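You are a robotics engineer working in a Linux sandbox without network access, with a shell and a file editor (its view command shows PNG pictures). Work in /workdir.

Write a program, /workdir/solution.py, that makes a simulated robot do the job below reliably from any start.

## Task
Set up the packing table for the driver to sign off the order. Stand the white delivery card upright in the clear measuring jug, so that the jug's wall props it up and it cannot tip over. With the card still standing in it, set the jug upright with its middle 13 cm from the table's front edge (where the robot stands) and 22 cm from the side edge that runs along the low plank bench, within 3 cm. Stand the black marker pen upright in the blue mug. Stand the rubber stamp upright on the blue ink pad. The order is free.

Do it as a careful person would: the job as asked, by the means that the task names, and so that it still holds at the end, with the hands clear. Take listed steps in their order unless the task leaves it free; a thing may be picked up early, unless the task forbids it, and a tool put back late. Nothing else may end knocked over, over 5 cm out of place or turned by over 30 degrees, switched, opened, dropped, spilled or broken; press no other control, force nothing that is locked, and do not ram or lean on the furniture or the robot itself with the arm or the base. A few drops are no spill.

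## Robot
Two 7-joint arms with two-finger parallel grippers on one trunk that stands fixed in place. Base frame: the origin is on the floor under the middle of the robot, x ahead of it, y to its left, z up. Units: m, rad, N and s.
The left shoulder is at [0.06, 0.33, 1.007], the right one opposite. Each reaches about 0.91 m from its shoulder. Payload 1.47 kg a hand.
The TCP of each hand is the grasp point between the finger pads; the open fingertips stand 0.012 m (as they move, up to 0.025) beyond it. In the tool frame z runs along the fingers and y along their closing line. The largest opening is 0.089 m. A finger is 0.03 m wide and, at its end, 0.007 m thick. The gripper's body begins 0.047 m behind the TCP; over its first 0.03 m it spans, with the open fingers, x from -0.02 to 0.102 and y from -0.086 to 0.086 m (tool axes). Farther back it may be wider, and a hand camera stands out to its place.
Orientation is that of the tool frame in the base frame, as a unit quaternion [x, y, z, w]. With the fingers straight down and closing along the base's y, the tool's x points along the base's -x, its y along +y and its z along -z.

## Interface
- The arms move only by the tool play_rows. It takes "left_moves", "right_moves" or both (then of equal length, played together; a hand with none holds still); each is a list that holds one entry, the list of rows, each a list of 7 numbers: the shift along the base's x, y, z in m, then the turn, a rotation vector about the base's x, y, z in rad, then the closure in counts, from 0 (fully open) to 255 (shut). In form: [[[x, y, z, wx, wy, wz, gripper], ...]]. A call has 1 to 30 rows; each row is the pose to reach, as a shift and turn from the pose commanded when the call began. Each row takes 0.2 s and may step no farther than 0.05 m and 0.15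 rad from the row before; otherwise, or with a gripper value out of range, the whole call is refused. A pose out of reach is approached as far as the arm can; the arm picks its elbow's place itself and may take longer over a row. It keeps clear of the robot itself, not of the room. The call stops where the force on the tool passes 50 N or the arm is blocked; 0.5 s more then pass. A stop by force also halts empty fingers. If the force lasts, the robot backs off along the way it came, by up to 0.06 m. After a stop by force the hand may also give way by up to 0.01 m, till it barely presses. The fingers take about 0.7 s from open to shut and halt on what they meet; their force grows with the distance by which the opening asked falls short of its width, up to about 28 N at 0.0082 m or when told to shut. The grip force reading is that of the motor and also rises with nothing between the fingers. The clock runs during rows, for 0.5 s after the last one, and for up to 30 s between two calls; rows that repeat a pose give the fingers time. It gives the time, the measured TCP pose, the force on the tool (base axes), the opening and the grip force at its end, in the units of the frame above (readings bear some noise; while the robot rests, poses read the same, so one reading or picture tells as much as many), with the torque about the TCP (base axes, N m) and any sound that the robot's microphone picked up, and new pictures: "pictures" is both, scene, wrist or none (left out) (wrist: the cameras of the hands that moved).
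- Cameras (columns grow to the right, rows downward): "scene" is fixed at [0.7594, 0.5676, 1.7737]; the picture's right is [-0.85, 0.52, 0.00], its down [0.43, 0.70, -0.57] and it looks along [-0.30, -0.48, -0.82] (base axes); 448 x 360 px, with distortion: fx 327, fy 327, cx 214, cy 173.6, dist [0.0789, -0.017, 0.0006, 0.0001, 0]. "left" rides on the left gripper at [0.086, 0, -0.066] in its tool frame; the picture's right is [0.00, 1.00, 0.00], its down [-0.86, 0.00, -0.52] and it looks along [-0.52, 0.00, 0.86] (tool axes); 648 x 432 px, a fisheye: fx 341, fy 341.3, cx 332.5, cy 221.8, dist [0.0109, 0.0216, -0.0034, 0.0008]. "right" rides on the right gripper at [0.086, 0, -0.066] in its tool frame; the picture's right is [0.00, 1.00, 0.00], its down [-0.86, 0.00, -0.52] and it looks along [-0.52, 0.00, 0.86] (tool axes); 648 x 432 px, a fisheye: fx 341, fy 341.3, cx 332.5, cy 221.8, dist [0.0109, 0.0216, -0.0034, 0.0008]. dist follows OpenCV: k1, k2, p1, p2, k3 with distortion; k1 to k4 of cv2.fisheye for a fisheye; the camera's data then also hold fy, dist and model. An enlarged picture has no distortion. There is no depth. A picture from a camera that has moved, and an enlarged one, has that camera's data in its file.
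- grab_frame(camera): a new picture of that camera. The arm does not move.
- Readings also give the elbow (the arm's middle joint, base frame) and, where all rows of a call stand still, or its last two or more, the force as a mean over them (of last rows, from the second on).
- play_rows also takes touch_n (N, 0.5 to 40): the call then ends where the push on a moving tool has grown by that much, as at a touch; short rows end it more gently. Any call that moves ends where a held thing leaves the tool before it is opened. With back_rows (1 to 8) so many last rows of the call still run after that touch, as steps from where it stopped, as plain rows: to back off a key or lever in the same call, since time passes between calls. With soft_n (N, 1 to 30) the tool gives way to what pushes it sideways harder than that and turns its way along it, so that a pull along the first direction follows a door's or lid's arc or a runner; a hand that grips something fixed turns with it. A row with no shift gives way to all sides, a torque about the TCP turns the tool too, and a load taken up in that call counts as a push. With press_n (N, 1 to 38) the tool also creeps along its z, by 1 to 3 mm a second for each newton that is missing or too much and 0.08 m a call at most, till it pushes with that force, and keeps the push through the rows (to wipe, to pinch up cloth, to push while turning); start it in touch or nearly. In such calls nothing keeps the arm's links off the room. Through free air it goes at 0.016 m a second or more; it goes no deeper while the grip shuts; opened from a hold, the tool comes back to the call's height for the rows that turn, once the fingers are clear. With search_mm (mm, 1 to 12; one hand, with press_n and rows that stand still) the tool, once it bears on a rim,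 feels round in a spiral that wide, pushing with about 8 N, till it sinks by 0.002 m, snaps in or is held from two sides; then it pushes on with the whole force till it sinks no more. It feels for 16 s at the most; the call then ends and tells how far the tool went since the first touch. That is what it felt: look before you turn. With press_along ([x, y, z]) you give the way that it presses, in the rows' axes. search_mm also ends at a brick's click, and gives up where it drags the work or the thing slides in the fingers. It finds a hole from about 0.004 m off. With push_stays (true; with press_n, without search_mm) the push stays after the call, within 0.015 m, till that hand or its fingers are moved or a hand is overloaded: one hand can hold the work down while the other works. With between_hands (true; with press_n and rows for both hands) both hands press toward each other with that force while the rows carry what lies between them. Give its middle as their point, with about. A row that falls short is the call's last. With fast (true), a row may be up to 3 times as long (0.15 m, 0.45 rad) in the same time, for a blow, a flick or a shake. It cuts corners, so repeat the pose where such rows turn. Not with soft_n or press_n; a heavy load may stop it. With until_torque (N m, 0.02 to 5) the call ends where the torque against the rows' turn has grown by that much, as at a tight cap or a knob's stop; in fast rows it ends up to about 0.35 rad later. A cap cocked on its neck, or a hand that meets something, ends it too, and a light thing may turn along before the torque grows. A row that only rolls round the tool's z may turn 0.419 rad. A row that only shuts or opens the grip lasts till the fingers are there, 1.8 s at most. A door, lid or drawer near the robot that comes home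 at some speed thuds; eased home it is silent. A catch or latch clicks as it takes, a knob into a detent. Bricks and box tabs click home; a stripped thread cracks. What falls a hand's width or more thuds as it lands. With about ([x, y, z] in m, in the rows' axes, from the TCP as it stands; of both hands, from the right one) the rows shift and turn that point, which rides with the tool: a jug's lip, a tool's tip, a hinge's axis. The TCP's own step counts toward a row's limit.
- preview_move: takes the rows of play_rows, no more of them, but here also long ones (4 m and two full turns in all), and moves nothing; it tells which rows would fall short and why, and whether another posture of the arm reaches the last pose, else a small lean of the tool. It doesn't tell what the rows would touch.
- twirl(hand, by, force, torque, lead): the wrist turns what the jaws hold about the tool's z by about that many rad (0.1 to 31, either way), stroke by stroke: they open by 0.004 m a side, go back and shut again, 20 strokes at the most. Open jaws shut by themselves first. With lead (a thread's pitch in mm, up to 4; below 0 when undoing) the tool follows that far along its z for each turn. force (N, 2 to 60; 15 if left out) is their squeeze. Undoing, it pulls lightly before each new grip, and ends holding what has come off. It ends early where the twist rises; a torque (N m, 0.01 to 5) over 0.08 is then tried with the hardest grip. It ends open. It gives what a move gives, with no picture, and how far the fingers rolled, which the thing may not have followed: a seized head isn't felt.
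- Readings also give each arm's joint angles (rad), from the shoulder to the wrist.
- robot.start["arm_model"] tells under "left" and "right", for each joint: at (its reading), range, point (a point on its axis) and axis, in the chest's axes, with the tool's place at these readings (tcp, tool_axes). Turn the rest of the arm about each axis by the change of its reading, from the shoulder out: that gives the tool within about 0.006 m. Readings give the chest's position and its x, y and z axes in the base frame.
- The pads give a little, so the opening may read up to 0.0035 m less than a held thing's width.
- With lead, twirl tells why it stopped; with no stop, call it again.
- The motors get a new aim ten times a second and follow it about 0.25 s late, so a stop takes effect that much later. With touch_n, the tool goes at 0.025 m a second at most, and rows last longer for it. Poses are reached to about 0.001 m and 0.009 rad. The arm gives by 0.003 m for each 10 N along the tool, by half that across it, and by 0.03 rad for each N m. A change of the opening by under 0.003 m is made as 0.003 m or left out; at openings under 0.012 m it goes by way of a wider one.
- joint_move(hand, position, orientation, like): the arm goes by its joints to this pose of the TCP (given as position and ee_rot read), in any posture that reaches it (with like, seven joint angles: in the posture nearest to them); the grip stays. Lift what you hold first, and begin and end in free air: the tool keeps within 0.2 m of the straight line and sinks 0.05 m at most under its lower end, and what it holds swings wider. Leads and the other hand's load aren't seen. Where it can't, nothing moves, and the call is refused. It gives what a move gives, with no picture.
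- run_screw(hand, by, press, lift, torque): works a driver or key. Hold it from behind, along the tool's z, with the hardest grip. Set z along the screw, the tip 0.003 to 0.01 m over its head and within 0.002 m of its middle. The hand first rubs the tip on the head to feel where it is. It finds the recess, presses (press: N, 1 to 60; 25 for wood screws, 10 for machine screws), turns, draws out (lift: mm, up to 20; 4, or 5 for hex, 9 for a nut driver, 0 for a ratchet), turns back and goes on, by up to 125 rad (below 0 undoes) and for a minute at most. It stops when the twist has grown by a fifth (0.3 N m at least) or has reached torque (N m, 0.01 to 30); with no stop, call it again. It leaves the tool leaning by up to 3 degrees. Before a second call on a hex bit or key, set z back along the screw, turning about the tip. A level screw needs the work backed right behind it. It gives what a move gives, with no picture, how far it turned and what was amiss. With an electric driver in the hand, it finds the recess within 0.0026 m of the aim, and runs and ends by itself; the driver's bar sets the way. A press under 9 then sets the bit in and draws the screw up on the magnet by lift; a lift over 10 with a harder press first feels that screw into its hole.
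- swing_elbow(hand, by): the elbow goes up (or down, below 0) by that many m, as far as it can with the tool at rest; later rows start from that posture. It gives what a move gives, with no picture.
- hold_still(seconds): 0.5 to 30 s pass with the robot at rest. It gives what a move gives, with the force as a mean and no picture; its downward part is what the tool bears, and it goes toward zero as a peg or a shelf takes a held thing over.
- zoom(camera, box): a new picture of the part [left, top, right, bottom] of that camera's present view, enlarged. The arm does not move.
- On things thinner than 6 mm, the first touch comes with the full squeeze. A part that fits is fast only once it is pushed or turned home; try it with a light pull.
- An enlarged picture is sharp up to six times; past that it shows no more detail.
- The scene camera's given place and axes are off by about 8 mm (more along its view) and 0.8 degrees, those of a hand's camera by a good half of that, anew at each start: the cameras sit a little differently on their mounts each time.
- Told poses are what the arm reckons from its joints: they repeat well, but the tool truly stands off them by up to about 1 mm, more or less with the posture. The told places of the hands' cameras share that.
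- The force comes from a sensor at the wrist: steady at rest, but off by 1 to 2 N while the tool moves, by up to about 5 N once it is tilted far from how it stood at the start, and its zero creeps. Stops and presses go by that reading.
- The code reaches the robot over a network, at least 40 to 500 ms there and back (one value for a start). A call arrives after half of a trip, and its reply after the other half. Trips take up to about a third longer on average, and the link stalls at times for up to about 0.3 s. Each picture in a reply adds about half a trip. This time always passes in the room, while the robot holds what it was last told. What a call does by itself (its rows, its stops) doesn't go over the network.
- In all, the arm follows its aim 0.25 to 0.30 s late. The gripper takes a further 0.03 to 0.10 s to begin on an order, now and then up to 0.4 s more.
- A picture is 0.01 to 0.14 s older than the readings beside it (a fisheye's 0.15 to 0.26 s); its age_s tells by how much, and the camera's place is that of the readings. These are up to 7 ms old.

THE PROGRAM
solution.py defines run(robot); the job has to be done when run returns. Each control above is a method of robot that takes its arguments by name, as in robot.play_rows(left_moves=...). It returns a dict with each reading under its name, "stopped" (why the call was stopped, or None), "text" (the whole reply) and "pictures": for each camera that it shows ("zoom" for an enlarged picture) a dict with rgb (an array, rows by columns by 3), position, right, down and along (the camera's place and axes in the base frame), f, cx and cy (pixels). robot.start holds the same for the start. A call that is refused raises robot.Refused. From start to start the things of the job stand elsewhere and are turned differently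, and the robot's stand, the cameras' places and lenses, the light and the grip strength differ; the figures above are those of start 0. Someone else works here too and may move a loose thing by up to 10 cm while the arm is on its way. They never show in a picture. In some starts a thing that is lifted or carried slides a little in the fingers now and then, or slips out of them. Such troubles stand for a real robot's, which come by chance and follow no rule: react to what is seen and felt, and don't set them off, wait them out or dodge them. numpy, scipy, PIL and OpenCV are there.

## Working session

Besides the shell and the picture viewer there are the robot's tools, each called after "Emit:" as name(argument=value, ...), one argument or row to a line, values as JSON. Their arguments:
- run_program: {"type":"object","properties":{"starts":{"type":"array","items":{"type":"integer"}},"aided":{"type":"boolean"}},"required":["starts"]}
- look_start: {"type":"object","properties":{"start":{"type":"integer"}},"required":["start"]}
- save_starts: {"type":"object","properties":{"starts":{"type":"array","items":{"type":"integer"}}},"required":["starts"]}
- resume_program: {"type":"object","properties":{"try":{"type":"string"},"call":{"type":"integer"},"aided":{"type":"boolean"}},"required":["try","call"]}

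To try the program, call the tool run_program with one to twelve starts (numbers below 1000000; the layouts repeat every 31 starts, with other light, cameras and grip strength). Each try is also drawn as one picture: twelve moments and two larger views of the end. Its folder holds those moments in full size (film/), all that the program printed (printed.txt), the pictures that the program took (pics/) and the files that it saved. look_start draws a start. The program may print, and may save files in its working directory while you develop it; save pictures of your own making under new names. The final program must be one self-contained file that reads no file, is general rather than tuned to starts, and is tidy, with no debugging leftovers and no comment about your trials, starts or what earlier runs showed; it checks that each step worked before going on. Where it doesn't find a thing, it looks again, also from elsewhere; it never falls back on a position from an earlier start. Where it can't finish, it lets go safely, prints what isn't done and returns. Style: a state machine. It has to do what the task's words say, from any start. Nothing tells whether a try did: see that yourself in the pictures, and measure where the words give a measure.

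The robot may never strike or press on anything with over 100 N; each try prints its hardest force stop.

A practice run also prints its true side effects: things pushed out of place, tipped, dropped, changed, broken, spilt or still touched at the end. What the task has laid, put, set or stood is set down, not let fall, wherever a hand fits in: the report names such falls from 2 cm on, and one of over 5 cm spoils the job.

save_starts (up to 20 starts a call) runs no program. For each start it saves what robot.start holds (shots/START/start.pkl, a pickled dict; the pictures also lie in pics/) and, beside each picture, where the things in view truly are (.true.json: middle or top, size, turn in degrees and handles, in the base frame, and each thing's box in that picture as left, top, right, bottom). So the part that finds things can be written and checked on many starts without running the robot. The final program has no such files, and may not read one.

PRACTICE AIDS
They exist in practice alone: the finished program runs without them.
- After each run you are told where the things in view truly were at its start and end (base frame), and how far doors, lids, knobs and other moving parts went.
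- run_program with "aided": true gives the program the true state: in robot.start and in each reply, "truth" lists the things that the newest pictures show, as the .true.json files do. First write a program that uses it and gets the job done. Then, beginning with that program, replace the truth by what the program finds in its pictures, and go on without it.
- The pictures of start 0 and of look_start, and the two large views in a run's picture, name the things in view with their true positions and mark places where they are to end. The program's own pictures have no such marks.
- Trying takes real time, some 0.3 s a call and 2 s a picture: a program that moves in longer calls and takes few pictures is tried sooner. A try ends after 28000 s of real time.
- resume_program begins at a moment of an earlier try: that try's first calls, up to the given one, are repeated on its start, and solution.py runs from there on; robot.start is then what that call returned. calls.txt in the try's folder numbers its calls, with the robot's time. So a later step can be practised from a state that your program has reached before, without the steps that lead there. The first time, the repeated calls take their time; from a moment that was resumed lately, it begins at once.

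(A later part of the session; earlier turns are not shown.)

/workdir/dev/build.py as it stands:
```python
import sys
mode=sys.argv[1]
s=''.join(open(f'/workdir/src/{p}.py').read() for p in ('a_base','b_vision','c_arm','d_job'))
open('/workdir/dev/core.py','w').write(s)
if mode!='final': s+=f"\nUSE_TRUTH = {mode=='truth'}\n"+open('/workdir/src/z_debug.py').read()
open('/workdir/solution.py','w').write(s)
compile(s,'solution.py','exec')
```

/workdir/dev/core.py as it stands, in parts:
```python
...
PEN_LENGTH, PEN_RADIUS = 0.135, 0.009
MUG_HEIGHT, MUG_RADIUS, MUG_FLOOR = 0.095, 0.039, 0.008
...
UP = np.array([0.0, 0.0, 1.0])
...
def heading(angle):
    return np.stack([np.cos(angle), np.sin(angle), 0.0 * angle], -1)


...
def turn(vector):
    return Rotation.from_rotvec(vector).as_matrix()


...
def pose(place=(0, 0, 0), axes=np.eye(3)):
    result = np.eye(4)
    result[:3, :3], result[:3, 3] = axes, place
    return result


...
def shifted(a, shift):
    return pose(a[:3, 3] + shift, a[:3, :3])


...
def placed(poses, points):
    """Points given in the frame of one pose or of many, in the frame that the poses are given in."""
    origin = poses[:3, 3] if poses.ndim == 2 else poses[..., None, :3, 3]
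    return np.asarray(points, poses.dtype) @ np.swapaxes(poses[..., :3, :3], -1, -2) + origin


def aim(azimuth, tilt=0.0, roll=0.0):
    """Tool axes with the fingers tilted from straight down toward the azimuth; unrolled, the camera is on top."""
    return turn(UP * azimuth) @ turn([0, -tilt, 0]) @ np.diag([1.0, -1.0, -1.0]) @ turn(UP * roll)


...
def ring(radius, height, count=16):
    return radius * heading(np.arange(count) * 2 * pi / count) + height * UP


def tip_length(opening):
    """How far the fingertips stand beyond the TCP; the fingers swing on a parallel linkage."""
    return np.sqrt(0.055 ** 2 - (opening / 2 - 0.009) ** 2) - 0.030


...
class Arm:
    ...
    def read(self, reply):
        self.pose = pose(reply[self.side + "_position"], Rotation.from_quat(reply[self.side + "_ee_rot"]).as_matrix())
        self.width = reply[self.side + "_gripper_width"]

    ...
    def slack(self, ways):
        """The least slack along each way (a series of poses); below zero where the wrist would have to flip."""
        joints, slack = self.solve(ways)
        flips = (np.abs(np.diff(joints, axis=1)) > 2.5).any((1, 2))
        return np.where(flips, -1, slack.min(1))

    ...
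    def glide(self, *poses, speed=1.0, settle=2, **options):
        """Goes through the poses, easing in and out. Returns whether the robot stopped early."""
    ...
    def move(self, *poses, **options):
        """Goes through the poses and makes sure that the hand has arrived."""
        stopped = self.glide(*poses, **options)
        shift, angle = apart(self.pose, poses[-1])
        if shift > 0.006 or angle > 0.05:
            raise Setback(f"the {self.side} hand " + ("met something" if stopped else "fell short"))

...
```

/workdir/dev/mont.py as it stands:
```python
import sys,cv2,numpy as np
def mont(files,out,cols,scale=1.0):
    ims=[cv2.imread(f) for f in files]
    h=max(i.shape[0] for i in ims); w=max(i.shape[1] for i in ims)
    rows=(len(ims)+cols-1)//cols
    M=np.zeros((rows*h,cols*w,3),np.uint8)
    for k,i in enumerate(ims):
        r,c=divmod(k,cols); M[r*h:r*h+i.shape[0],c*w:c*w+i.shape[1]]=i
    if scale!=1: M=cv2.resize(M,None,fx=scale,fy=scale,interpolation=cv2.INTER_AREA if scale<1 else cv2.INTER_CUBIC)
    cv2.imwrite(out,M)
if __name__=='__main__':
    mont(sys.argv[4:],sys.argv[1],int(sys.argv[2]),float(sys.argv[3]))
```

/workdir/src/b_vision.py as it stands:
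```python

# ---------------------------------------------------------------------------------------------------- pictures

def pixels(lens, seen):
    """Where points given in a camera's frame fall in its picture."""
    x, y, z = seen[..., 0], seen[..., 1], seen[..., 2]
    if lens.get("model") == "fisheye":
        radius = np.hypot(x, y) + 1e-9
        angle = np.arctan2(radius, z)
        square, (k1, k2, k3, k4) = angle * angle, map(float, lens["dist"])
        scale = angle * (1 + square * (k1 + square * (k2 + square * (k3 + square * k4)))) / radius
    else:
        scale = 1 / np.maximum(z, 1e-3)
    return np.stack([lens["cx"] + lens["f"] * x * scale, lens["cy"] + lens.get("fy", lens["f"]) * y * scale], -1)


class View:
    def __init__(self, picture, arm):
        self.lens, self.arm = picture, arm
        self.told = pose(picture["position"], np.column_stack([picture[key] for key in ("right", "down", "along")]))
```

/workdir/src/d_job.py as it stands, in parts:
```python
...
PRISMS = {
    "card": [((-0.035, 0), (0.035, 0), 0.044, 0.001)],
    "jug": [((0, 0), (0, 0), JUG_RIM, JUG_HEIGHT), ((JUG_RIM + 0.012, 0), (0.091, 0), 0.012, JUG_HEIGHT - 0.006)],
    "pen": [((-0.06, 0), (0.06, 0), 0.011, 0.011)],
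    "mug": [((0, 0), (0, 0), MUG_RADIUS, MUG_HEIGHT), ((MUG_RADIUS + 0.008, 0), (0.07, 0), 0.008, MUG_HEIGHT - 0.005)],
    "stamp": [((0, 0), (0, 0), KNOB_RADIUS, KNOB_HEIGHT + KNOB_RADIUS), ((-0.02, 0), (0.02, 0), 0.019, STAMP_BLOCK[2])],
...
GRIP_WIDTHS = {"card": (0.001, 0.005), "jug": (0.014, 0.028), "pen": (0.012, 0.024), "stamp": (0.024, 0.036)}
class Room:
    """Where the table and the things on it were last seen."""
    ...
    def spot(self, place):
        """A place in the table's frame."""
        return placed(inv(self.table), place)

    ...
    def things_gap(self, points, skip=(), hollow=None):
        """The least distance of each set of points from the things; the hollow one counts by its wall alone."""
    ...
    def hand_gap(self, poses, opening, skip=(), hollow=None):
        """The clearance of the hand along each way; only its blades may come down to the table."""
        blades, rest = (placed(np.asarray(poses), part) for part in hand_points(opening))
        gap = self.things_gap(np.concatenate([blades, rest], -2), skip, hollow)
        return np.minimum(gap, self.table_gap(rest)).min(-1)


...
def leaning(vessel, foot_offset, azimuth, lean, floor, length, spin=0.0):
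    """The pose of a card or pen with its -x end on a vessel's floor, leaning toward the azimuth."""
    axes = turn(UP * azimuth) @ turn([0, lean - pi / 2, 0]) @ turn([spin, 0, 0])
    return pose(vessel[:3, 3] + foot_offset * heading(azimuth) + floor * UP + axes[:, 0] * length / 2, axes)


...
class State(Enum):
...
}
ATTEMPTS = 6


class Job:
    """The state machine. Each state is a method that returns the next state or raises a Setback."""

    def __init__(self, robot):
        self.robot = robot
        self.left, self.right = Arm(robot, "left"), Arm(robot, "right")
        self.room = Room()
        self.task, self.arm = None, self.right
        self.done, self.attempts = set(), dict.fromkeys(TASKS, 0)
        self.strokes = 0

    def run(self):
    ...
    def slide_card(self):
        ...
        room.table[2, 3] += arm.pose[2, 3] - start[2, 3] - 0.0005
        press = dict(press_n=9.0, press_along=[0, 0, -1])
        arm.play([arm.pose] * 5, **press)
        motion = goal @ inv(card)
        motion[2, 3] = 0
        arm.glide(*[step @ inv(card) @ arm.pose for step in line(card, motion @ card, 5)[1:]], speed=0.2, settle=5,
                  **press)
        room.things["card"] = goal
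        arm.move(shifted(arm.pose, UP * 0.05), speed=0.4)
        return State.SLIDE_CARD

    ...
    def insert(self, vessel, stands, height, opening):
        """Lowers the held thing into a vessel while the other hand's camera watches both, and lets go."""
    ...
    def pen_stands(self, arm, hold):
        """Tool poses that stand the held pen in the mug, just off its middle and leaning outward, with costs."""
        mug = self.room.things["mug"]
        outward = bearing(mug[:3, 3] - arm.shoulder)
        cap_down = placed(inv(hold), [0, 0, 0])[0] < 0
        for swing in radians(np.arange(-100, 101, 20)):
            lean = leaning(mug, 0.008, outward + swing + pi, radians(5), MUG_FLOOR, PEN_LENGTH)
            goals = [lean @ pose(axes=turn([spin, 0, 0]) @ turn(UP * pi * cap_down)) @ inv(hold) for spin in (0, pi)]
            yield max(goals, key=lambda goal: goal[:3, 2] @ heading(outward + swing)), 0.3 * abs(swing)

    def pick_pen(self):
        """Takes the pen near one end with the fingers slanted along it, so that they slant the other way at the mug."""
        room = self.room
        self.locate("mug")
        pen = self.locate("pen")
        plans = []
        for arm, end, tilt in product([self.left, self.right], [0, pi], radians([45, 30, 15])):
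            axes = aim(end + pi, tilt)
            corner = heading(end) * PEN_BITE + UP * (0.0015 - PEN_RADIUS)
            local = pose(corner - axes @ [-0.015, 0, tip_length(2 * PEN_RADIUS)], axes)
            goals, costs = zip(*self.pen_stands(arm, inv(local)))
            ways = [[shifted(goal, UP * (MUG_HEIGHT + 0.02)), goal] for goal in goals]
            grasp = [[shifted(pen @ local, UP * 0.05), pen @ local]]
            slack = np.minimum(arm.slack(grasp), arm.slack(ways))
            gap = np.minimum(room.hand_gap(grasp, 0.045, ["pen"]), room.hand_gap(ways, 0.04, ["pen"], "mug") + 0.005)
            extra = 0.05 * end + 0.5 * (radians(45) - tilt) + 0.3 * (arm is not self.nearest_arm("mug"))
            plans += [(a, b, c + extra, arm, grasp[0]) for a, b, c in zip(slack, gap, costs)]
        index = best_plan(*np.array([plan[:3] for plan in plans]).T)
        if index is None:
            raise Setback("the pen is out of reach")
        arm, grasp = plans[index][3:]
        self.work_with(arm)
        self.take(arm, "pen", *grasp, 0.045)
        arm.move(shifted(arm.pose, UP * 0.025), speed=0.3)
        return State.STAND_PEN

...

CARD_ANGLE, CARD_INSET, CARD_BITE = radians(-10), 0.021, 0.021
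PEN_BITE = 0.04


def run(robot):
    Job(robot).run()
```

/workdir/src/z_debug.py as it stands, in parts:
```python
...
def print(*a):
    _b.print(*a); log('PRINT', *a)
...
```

View /workdir/view/a.png

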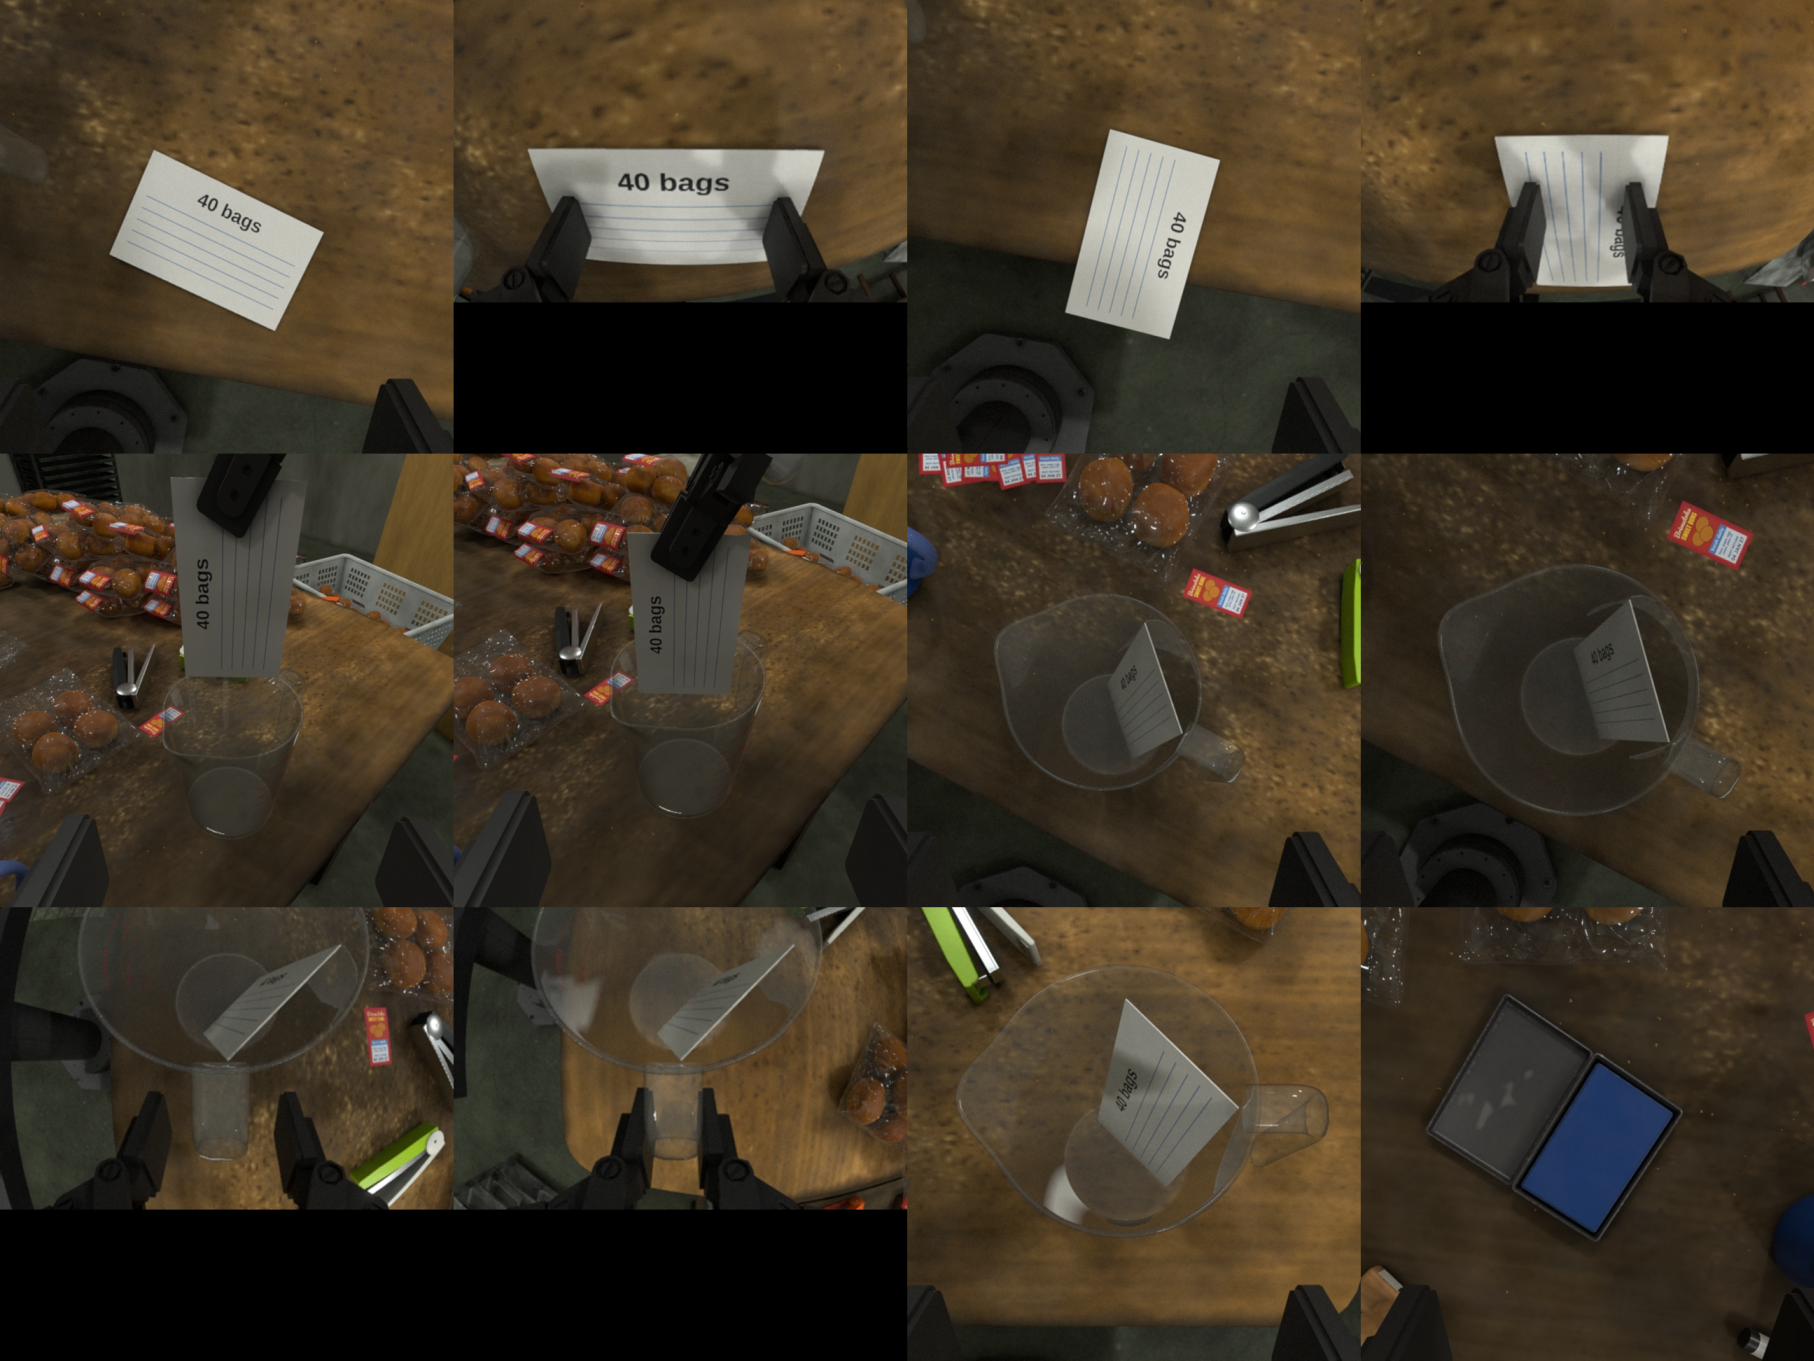

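```bash
cd /workdir && P=runs/008_start2/pics && python3 dev/mont.py view/a.png 4 0.7 $P/106_zoom.png $P/121_zoom.png $P/124_zoom.png $P/126_zoom.png  $P/137_zoom.png $P/139_zoom.png $P/148_zoom.png $P/110_left.png $P/115_left.png $P/129_left.png
```

```text
(no output)
```

View /workdir/view/a.png

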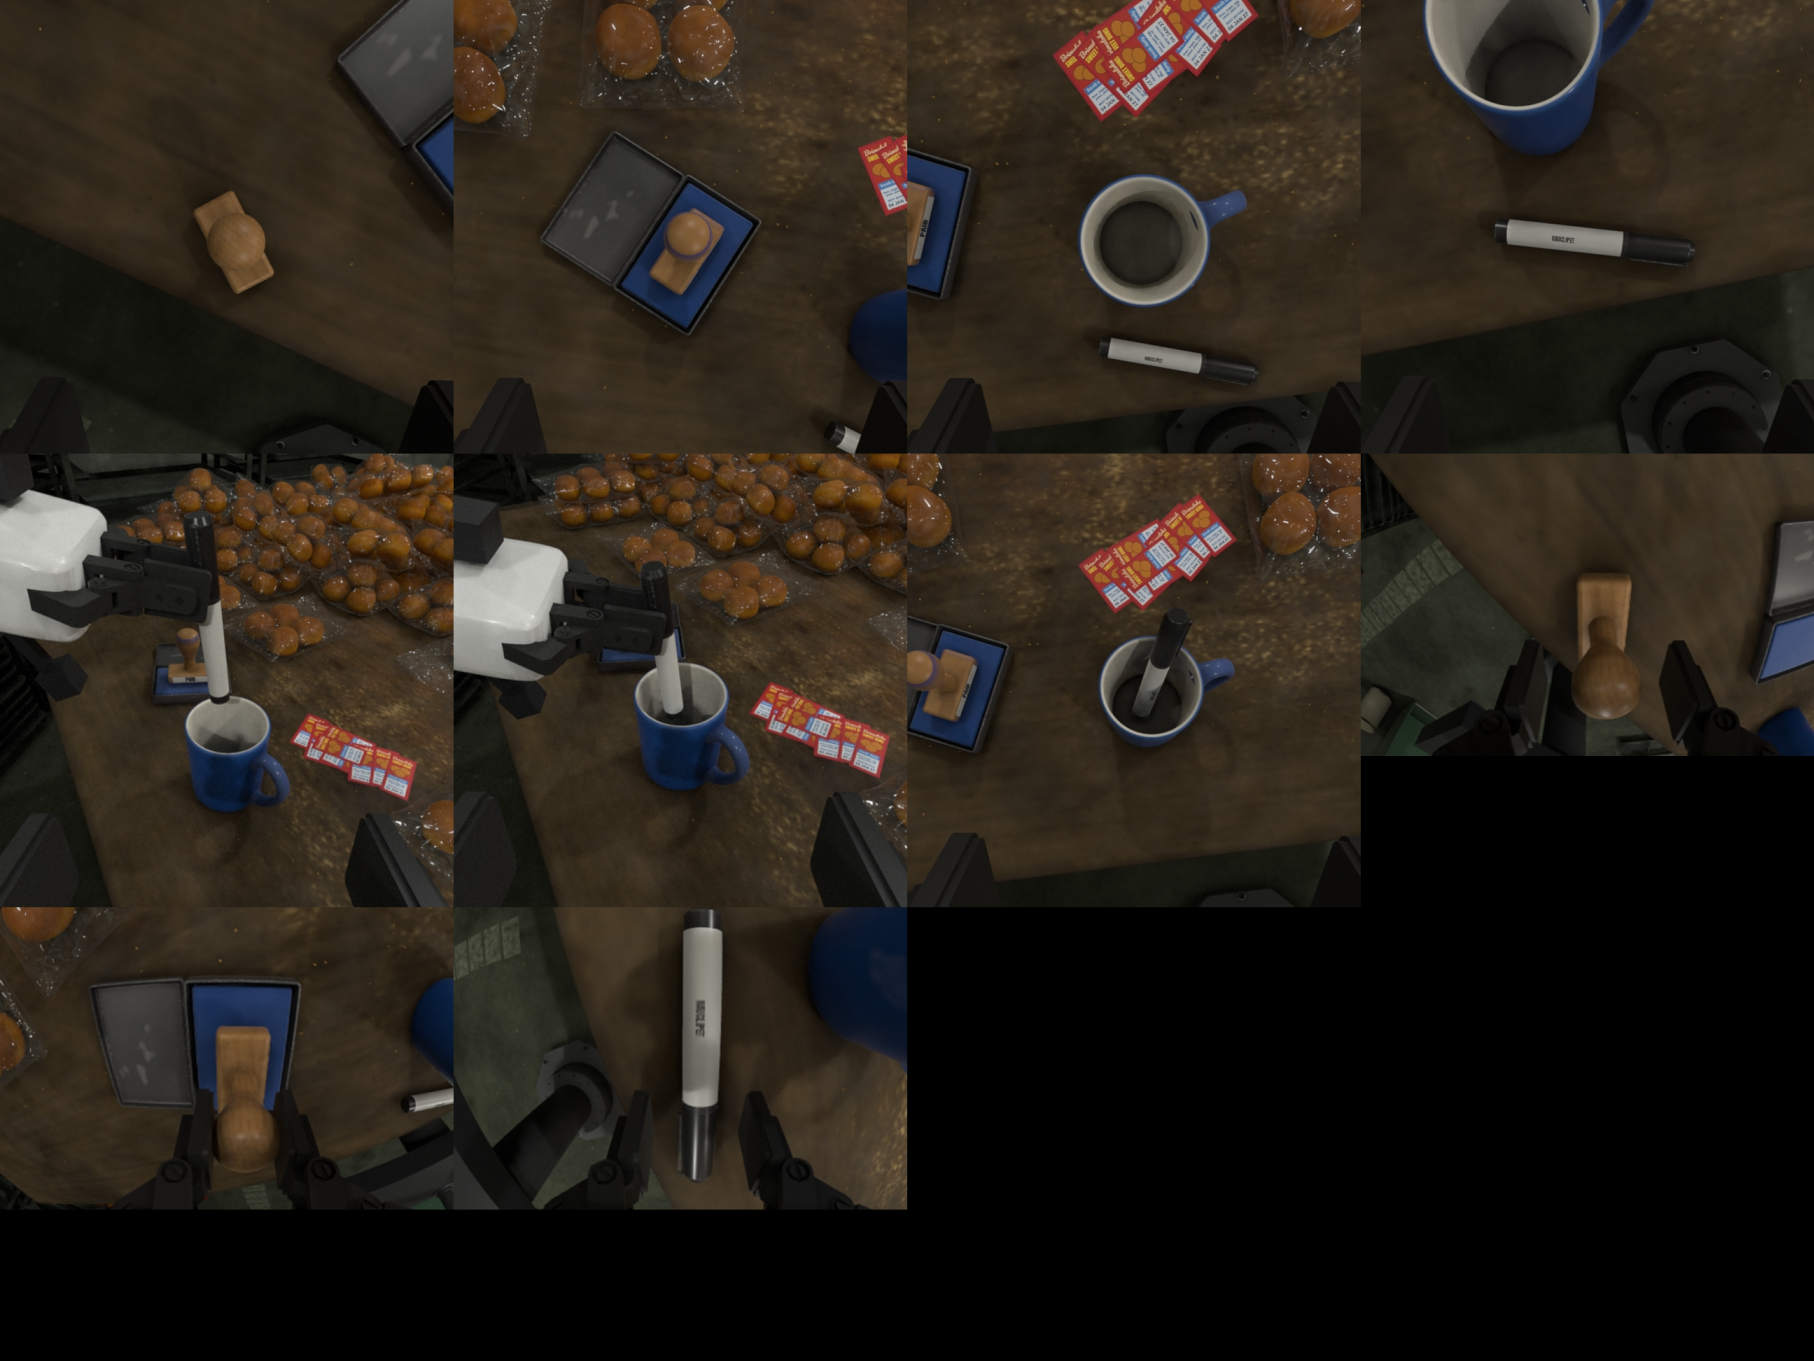

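```bash
cd /workdir && sed -n '20,60p' runs/008_start2/log.txt | cut -c1-200; echo ...; tail -32 runs/008_start2/log.txt | cut -c1-220
```

```text
   plan card_stroke 14 of 24 slack 0.79 gap 0.018 cost 0.54
20 45.3 r [0.5961, -0.2249, 0.8834] w 0.0889 F [-0.1, 0.0, -0.1] slide_card/travel/move  
21 48.1 r [0.5953, -0.2253, 0.8427] w 0.0889 F [-0.1, -0.2, 0.0] slide_card/move  
22 49.9 r [0.5954, -0.2255, 0.8343] w 0.0889 F [-1.3, 0.0, 4.0] slide_card/lower stopped in row 6 (right hand): the force on the tool changed by as much as was asked; the commanded pose now lies on th
23 PIC slide_card/confirm
24 51.7 r [0.5968, -0.2251, 0.834] w 0.0893 F [-3.3, -0.5, 9.1] slide_card  
25 58.4 r [0.591, -0.2648, 0.8333] w 0.0901 F [0.8, 3.5, 8.4] slide_card  
      * card [0.594, -0.261, 0.821] -143.0 0 [0.82, 0.822]
26 65.0 r [0.5797, -0.3118, 0.8333] w 0.0897 F [0.5, 3.2, 10.0] slide_card  
      * card [0.583, -0.31, 0.821] 174.0 0 [0.82, 0.822]
27 66.6 r [0.5791, -0.312, 0.8334] w 0.0897 F [-1.0, 1.5, 9.0] slide_card  
28 68.7 r [0.5763, -0.3134, 0.8778] w 0.0889 F [0.0, 0.0, -0.2] slide_card/move  
PRINT SLIDE_CARD: the right hand fell short
29 69.7 r [0.5763, -0.3135, 0.8777] w 0.0889 F [0.1, 0.0, -0.1] recover/grip  
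30 71.9 r [0.5771, -0.3127, 0.9479] w 0.0889 F [-0.1, 0.0, -0.3] recover/withdraw  
31 76.5 r [0.5274, -0.3116, 1.0064] w 0.0889 F [-0.1, 0.1, -0.1] slide_card/locate/look_down/face/travel/move  
32 PIC slide_card/locate
   plan card_stroke 0 of 48 slack 0.79 gap 0.044 cost 0.09
33 79.0 r [0.6078, -0.3141, 0.8955] w 0.0403 F [0.0, 0.1, 0.1] slide_card/travel/move  
34 81.8 r [0.6079, -0.315, 0.854] w 0.0403 F [0.0, 0.1, 0.0] slide_card/move  
35 83.6 r [0.6077, -0.3146, 0.8462] w 0.0403 F [-0.4, 0.0, 0.5] slide_card/lower stopped in row 6 (right hand): the force on the tool changed by as much as was asked; the commanded pose now lies on th
36 PIC slide_card/confirm
37 85.4 r [0.6087, -0.3147, 0.8461] w 0.0407 F [-2.6, 0.8, 8.4] slide_card  
38 89.6 r [0.5491, -0.2543, 0.8461] w 0.0384 F [2.5, -2.1, 8.5] slide_card  
      * card [0.528, -0.261, 0.821] 175.0 0 [0.82, 0.822]
39 91.7 r [0.5458, -0.2525, 0.89] w 0.0407 F [0.0, 0.1, -0.1] slide_card/move  
      * card [0.526, -0.26, 0.821] 175.0 0 [0.82, 0.822]
PRINT SLIDE_CARD: the right hand fell short
40 92.7 r [0.5458, -0.2525, 0.8899] w 0.0407 F [-0.3, -0.1, -0.1] recover/grip  
41 94.9 r [0.5452, -0.2533, 0.9599] w 0.0407 F [-0.1, 0.2, -0.4] recover/withdraw  
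42 97.3 r [0.469, -0.2585, 1.0062] w 0.0889 F [-0.1, 0.2, -0.2] slide_card/locate/look_down/face/travel/move  
43 PIC slide_card/locate
   plan card_grasp 79 of 132 slack 0.52 gap 0.009 cost 0.08
   plan card_grasp 79 of 132 slack 0.52 gap 0.009 cost 0.08
44 102.7 r [0.3644, -0.3058, 0.8548] w 0.0346 F [-0.4, 0.1, -0.1] pick_card/take/travel/move  
45 106.4 r [0.4082, -0.2506, 0.8212] w 0.0346 F [-0.5, 0.4, 0.1] pick_card/take/travel/move  
46 109.7 r [0.4623, -0.2539, 0.8211] w 0.0346 F [-0.5, 0.2, 0.0] pick_card/take/move  
47 111.2 r [0.4623, -0.2539, 0.8211] w 0.0023 F [-0.5, 0.2, -0.1] pick_card/take/grip  
48 113.6 r [0.4923, -0.2543, 0.891] w 0.0023 F [-0.6, 0.2, 0.0] pick_card/move  
      * card [0.557, -0.26, 0.892] 175.0 0 [0.89, 0.893]
   plan insert 13 of 22 slack 0.52 gap 0.009 cost 0.05
...
99 225.5 l [0.5379, 0.1968, 0.8991] w 0.0452 F [-0.8, 0.0, 0.6] pick_pen/take/travel/move  
100 228.6 l [0.538, 0.1967, 0.8501] w 0.0452 F [-0.5, 0.0, 0.6] pick_pen/take/move  
101 PIC pick_pen/take/confirm
102 230.2 l [0.5381, 0.1967, 0.8504] w 0.0201 F [-0.5, 0.0, 0.6] pick_pen/take/grip  
103 232.0 l [0.538, 0.1964, 0.8751] w 0.0201 F [-0.6, 0.2, -0.2] pick_pen/move  
      * pen [0.548, 0.227, 0.854] -107.0 0 [0.845, 0.863]
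   plan insert 4 of 11 slack 0.60 gap 0.005 cost 0.10
104 238.7 l [0.6164, 0.2515, 1.0613] w 0.0201 F [-0.7, 0.4, -0.7] stand_pen/insert/travel/move  
      * pen [0.637, 0.239, 1.031] 161.0 93 [0.963, 1.099]
105 240.4 l [0.6182, 0.2646, 1.0398] w 0.0201 F [-0.8, 0.6, -0.3] stand_pen/insert/travel/move  
      * pen [0.64, 0.253, 1.011] 150.0 95 [0.943, 1.079]
106 245.3 r [0.5543, 0.082, 1.0363] w 0.0889 F [-0.3, 0.5, -0.1] stand_pen/insert/watch/face/travel/move  
107 PIC stand_pen/insert/watch
   plan insert 4 of 11 slack 0.60 gap 0.005 cost 0.10
108 248.8 l [0.6184, 0.2644, 0.9855] w 0.0201 F [-1.2, 0.5, -0.3] stand_pen/insert/move  
      * pen [0.64, 0.252, 0.956] 149.0 95 [0.888, 1.024]
109 PIC stand_pen/insert/watch
110 252.2 l [0.6181, 0.2652, 0.9335] w 0.0201 F [-0.9, 0.1, -0.6] stand_pen/insert/set_down/move  
      * pen [0.64, 0.253, 0.904] 151.0 95 [0.836, 0.972]
111 253.8 l [0.6183, 0.2648, 0.9302] w 0.0201 F [-0.8, 0.5, -0.4] stand_pen/insert/set_down/lower stopped in row 5 (left hand): the force on the tool changed by as much as was asked; the commanded pose now lies on the ro
      * pen [0.641, 0.253, 0.901] 153.0 95 [0.833, 0.969]
112 255.0 l [0.6178, 0.2646, 0.9311] w 0.0399 F [-0.4, -1.1, 1.9] stand_pen/insert/let_go/grip  
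      * pen [0.646, 0.253, 0.895] 32.0 89 [0.827, 0.963]
113 257.9 l [0.5785, 0.2857, 0.9876] w 0.0399 F [-0.5, 0.4, -0.4] stand_pen/insert  
      * pen [0.667, 0.237, 0.892] -33.0 72 [0.825, 0.96]
      * mug [0.655, 0.228, 0.867] -78.0 0 [0.82, 0.915]
114 262.8 r [0.3298, -0.4296, 1.1469] w 0.0889 F [0.0, 0.4, 0.1] stand_pen/verify/work_with/park/travel/move  
115 268.3 l [0.5457, 0.2573, 1.0895] w 0.0889 F [-0.5, 0.2, 0.2] stand_pen/verify/look_down/face/travel/move  
116 270.0 l [0.5501, 0.2652, 1.1116] w 0.0889 F [-0.8, 0.0, 0.0] stand_pen/verify/look_down/face/travel/move  
117 PIC stand_pen/verify
118 273.1 l [0.3304, 0.4304, 1.147] w 0.0889 F [-0.4, 0.3, 0.5] finish/park/travel/move  
END {'card': ([0.648, -0.342, 0.885], -44.0, 75), 'jug': ([0.63, -0.34, 0.892], -90.0, 0), 'table': ([0.635, 0.2, 0.82], -90.0, None), 'pen': ([0.667, 0.237, 0.892], -33.0, 72), 'mug': ([0.655, 0.228, 0.867], -78.0, 0), 
```

```bash
cd /workdir && python3 - <<'E'
import re
p='src/d_job.py'; s=open(p).read()
s=s.replace("""        arm.move(shifted(arm.pose, UP * 0.05), speed=0.4)
        return State.SLIDE_CARD""","""        arm.glide(shifted(arm.pose, UP * 0.05), speed=0.4)
        return State.SLIDE_CARD""")
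s=s.replace("""            lean = leaning(mug, 0.008, outward + swing + pi, radians(5), MUG_FLOOR, PEN_LENGTH)""","""            lean = leaning(mug, 0.004, outward + swing, radians(6), MUG_FLOOR, PEN_LENGTH)""")
s=s.replace("""        for arm, end, tilt in product([self.left, self.right], [0, pi], radians([45, 30, 15])):
            axes = aim(end + pi, tilt)
            corner = heading(end) * PEN_BITE + UP * (0.0015 - PEN_RADIUS)
            local = pose(corner - axes @ [-0.015, 0, tip_length(2 * PEN_RADIUS)], axes)""","""        for arm, end, tilt in product([self.left, self.right], [0, pi], radians([25, 15, 5])):
            axes = aim(end + pi, tilt, pi)
            corner = heading(end) * PEN_BITE + UP * (0.0015 - PEN_RADIUS)
            local = pose(corner - axes @ [0.015, 0, tip_length(2 * PEN_RADIUS)], axes)""")
s=s.replace("room.hand_gap(ways, 0.04, [\"pen\"], \"mug\") + 0.005)","room.hand_gap(ways, 0.04, [\"pen\"], \"mug\"))")
s=s.replace("0.5 * (radians(45) - tilt)","0.5 * (radians(25) - tilt)")
s=s.replace("""

CARD_ANGLE, CARD_INSET, CARD_BITE = radians(-10), 0.021, 0.021
PEN_BITE = 0.04
""","")
s=s.replace("""ATTEMPTS = 6
""","""ATTEMPTS = 6
CARD_ANGLE, CARD_INSET = radians(-10), 0.021    # how the card is to lie over the front edge, in the table's frame
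CARD_BITE = 0.021                               # how far the fingertips reach onto the card
PEN_BITE = 0.052                                # how far from the pen's middle they take hold of it
""")
s=s.replace("self.task, self.arm = None, self.right","self.task, self.arm, self.goal = None, self.right, None")
open(p,'w').write(s)
E
cat > dev/fake.py <<'E'
"""kinematic stand-in: checks planners on the saved layouts, optionally with random displacement"""
import sys,json,pickle,time,io,contextlib
sys.path.insert(0,'/workdir/dev')
import core as C
from core import *
N={'delivery card':'card','measuring jug':'jug','marker pen':'pen','mug':'mug','rubber stamp':'stamp','ink pad':'pad','packing table front':'table'}
def truth_pose(T,n):
    t=T[n]; c=np.array(t.get('centre',t.get('top'))); y=radians(t['yaw'])
    if n=='table': return pose(c-[.135,.75,0])
    c=c-dict(jug=.015,mug=.019).get(n,0)*heading(y)
    if n in('jug','mug','stamp'): c[2]=t['foot_top_z'][0]
    return pose(c,turn(UP*y))
def load(k):
    st=pickle.load(open(f'/workdir/shots/{k}/start.pkl','rb')); T={}
    import glob
    for f in glob.glob(f'/workdir/shots/{k}/**/*.true.json',recursive=True):
        d=json.load(open(f)); d=d if isinstance(d,list) else d.get('things',d.get('truth'))
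        for t in d:
            n=N.get(t['name'])
            if n and not(n=='pad' and 'centre' in t): T[n]=t
    return st,{n:truth_pose(T,n) for n in T}
class R:
    class Refused(Exception): pass
def sim(k,jig=0,seed=0,verbose=False):
    st,W=load(k); rb=R(); rb.start=st; job=Job(rb); out=[]; rng=np.random.default_rng(seed*100+k)
    room=Room(); room.table=W['table']
    if jig:
        for n in PRISMS:
            if rng.random()<.6: continue
            for _ in range(50):
                a=rng.uniform(0,2*pi); P=shifted(W[n],jig*heading(a)); room.things={m:W[m] for m in PRISMS if m!=n}
                pts=np.vstack([np.array([*e,0])+ring(r,0) for s,t,r,h in PRISMS[n] for e in (s,t)]); pts=placed(P,pts); pts[:,2]=.821
                sp=room.spot(pts)
                if room.things_gap(pts[None])[0]>-.013+.02*0 and min(room.things_gap(np.array([pts]))[0],1)>0.0 and sp[:,0].min()>0.005 and sp[:,0].max()<.3: W[n]=P; break
    for arm in(job.left,job.right):
        def play(poses,arm=arm,**o):
            poses=list(poses); arm.pose=poses[-1]
            if arm.opening==0 and not arm.load: arm.width=np.mean(GRIP_WIDTHS[job.task])
            elif arm.opening: arm.width=arm.opening
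            if o.get('press_n'): arm.pressed=True
            return False
        def lower(d,f=2,arm=arm): arm.pose=shifted(arm.pose,-UP*.008); return True
        arm.play,arm.lower,arm.view=play,lower,(lambda *a,**k:None); arm.pressed=False
    def cur(n):
        if job.right.pressed: job.right.pressed=False; W['card']=job.room.things['card']
        return W[n]
    lg=job.let_go
    def let_go(arm,o):
        n=arm.load; lg(arm,o); old=W[n]; W[n]=job.room.things[n]
        if n=='jug' and 'card' in job.done: W['card']=W[n]@inv(old)@W['card']
    job.let_go=let_go
    job.find_table=lambda v:W['table'].copy(); job.calibrate=lambda v:None
    job.find=lambda n,v,*a:cur(n); job.refit=lambda n,v,b,*a:b; job.find_held=lambda arm,v:arm.hold
    job.find_inside=lambda n,*a:W[n]
    bp=C.best_plan
    def best(slack,gap,cost,*a,**kw):
        i=bp(slack,gap,cost,*a,**kw); c=sys._getframe(1).f_code.co_name
        if i is None: out.append('%s:NONE(%.2f,%.3f)'%(c,slack.max(),np.where(slack>.1,gap,-1).max()))
        elif verbose or gap[i]<.007 and c not in('travel',) or slack[i]<.2: out.append('%s(%.2f,%.3f)'%(c,slack[i],gap[i]))
        return i
    C.best_plan=best; buf=io.StringIO()
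    try:
        with contextlib.redirect_stdout(buf): job.run()
    finally: C.best_plan=bp
    msgs=list(dict.fromkeys(buf.getvalue().strip().split('\n')))
    print(k,len(job.done),' '.join(dict.fromkeys(out)),'|',' ; '.join(msgs),flush=True)
if __name__=='__main__':
    jig=float(sys.argv[1]); seed=int(sys.argv[2])
    for k in (map(int,sys.argv[3:]) if len(sys.argv)>3 else range(31)): sim(k,jig,seed)
E
sed -i 's/^        self.lens, self.arm = picture, arm/        self.lens, self.arm = picture, arm/' src/b_vision.py; python3 dev/build.py truth; ls shots/0 shots/0/pics; head -c 300 shots/0/pics/000_left.true.json; export OMP_NUM_THREADS=1; time python3 dev/fake.py 0 0 0 1
```

```text
shots/0:
pics
start.pkl

shots/0/pics:
000_left.json
000_left.png
000_left.true.json
000_right.json
000_right.png
000_right.true.json
000_scene.json
000_scene.png
000_scene.true.json
{"time_s": 0.0, "things": [{"name": "delivery card", "centre": [0.561, -0.269, 0.821], "size": [0.127, 0.076, 0.002], "yaw": -22.0, "tilt": 0, "foot_top_z": [0.82, 0.822], "box": [89, 182, 122, 245]}, {"name": "measuring jug", "centre": [0.577, -0.121, 0.892], "size": [0.173, 0.12, 0.145], "yaw": -90 4 pick_pen(0.73,0.006) | 
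1 4 pick_pen(0.72,0.006) | 
real	0m7.946s
user	0m7.392s
sys	0m0.318s
```

```bash
cd /workdir && export OMP_NUM_THREADS=1; (python3 dev/fake.py 0 0 > view/f0.txt 2>&1 &  python3 dev/fake.py 0.08 1 > view/f1.txt 2>&1; wait); cut -c1-260 view/f0.txt; echo; cut -c1-260 view/f1.txt
```

```text
0 4 pick_pen(0.73,0.006) | 
1 4 pick_pen(0.72,0.006) | 
2 4 pick_pen(0.73,0.006) | 
3 4 pick_pen(0.49,0.006) | 
4 4 pick_pen(0.55,0.006) | 
5 4 pick_pen(0.74,0.006) | 
6 4 pick_pen(0.68,0.006) | 
7 4 pick_pen(0.21,0.006) | 
8 4 pick_pen(0.72,0.006) | 
9 4 pick_pen(0.72,0.006) | 
10 4 pick_pen(0.73,0.006) | 
11 4 pick_pen(0.73,0.006) | 
12 4 pick_pen(0.51,0.006) | 
13 4 pick_pen(0.13,0.006) | 
14 4 pick_pen(0.75,0.006) | 
15 4 pick_pen(0.51,0.006) | 
16 4 pick_pen(0.51,0.006) | 
17 4 pick_pen(0.73,0.006) | 
18 4 pick_pen(0.24,0.006) | 
19 4 pick_pen(0.51,0.006) | 
20 4 pick_pen(0.23,0.006) | 
21 4 pick_pen(0.72,0.006) | 
22 4 pick_pen(0.71,0.006) | 
23 4 pick_pen(0.71,0.006) | 
24 4 pick_pen(0.66,0.006) | 
25 4 pick_pen(0.71,0.006) | 
26 4 pick_pen(0.72,0.006) | 
27 4 travel(0.14,0.029) pick_pen(0.71,0.006) | 
28 4 pick_pen(0.72,0.006) | 
29 4 pick_pen(0.71,0.006) | 
30 4 pick_pen(0.62,0.006) | 

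0 4 pick_pen(0.64,0.006) | 
1 4 pick_pen(0.71,0.006) | 
2 4 pick_pen(0.73,0.006) | 
3 4 pick_pen(0.49,0.006) | 
4 4 pick_pen(0.55,0.006) | 
5 4 pick_pen(0.74,0.006) | 
6 4 pick_pen(0.68,0.006) | 
7 4 pick_pen(0.21,0.006) | 
8 4 pick_pen(0.72,0.006) | 
9 4 pick_pen(0.73,0.006) | 
10 4 pick_pen(0.69,0.006) | 
11 4 pick_pen(0.75,0.006) | 
12 3 pick_jug:NONE(0.07,-1.000) pick_pen(0.51,0.006) | PICK_JUG: the jug's handle is out of reach ; Not done: the jug at its place
13 4 pick_pen(0.64,0.006) | 
14 3 pick_pen:NONE(0.87,-0.004) | PICK_PEN: the pen is out of reach ; Not done: the marker pen standing in the mug
15 4 pick_pen(0.51,0.006) | 
16 4 pick_pen(0.70,0.006) | 
17 4 pick_pen(0.73,0.006) | 
18 4 pick_pen(0.24,0.006) | 
19 1 card_grasp:NONE(0.43,0.007) pick_jug:NONE(0.00,-1.000) pick_pen:NONE(0.90,-0.012) | SLIDE_CARD: the card does not follow the fingers ; PICK_JUG: the jug's handle is out of reach ; PICK_PEN: the pen is out of reach ; Not done: the delivery card standing in
20 4 pick_pen(0.23,0.006) | 
21 4 pick_pen(0.74,0.006) | 
22 4 pick_pen(0.71,0.006) | 
23 4 pick_pen(0.71,0.006) | 
24 4 pick_pen(0.73,0.006) | 
25 4 pick_pen(0.71,0.006) | 
26 4 pick_pen(0.70,0.006) | 
27 4 travel(0.14,0.029) pick_pen(0.55,0.006) | 
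28 4 pick_pen(0.72,0.006) | 
29 4 pick_pen(0.73,0.006) | 
30 4 pick_pen(0.62,0.006) | 
```

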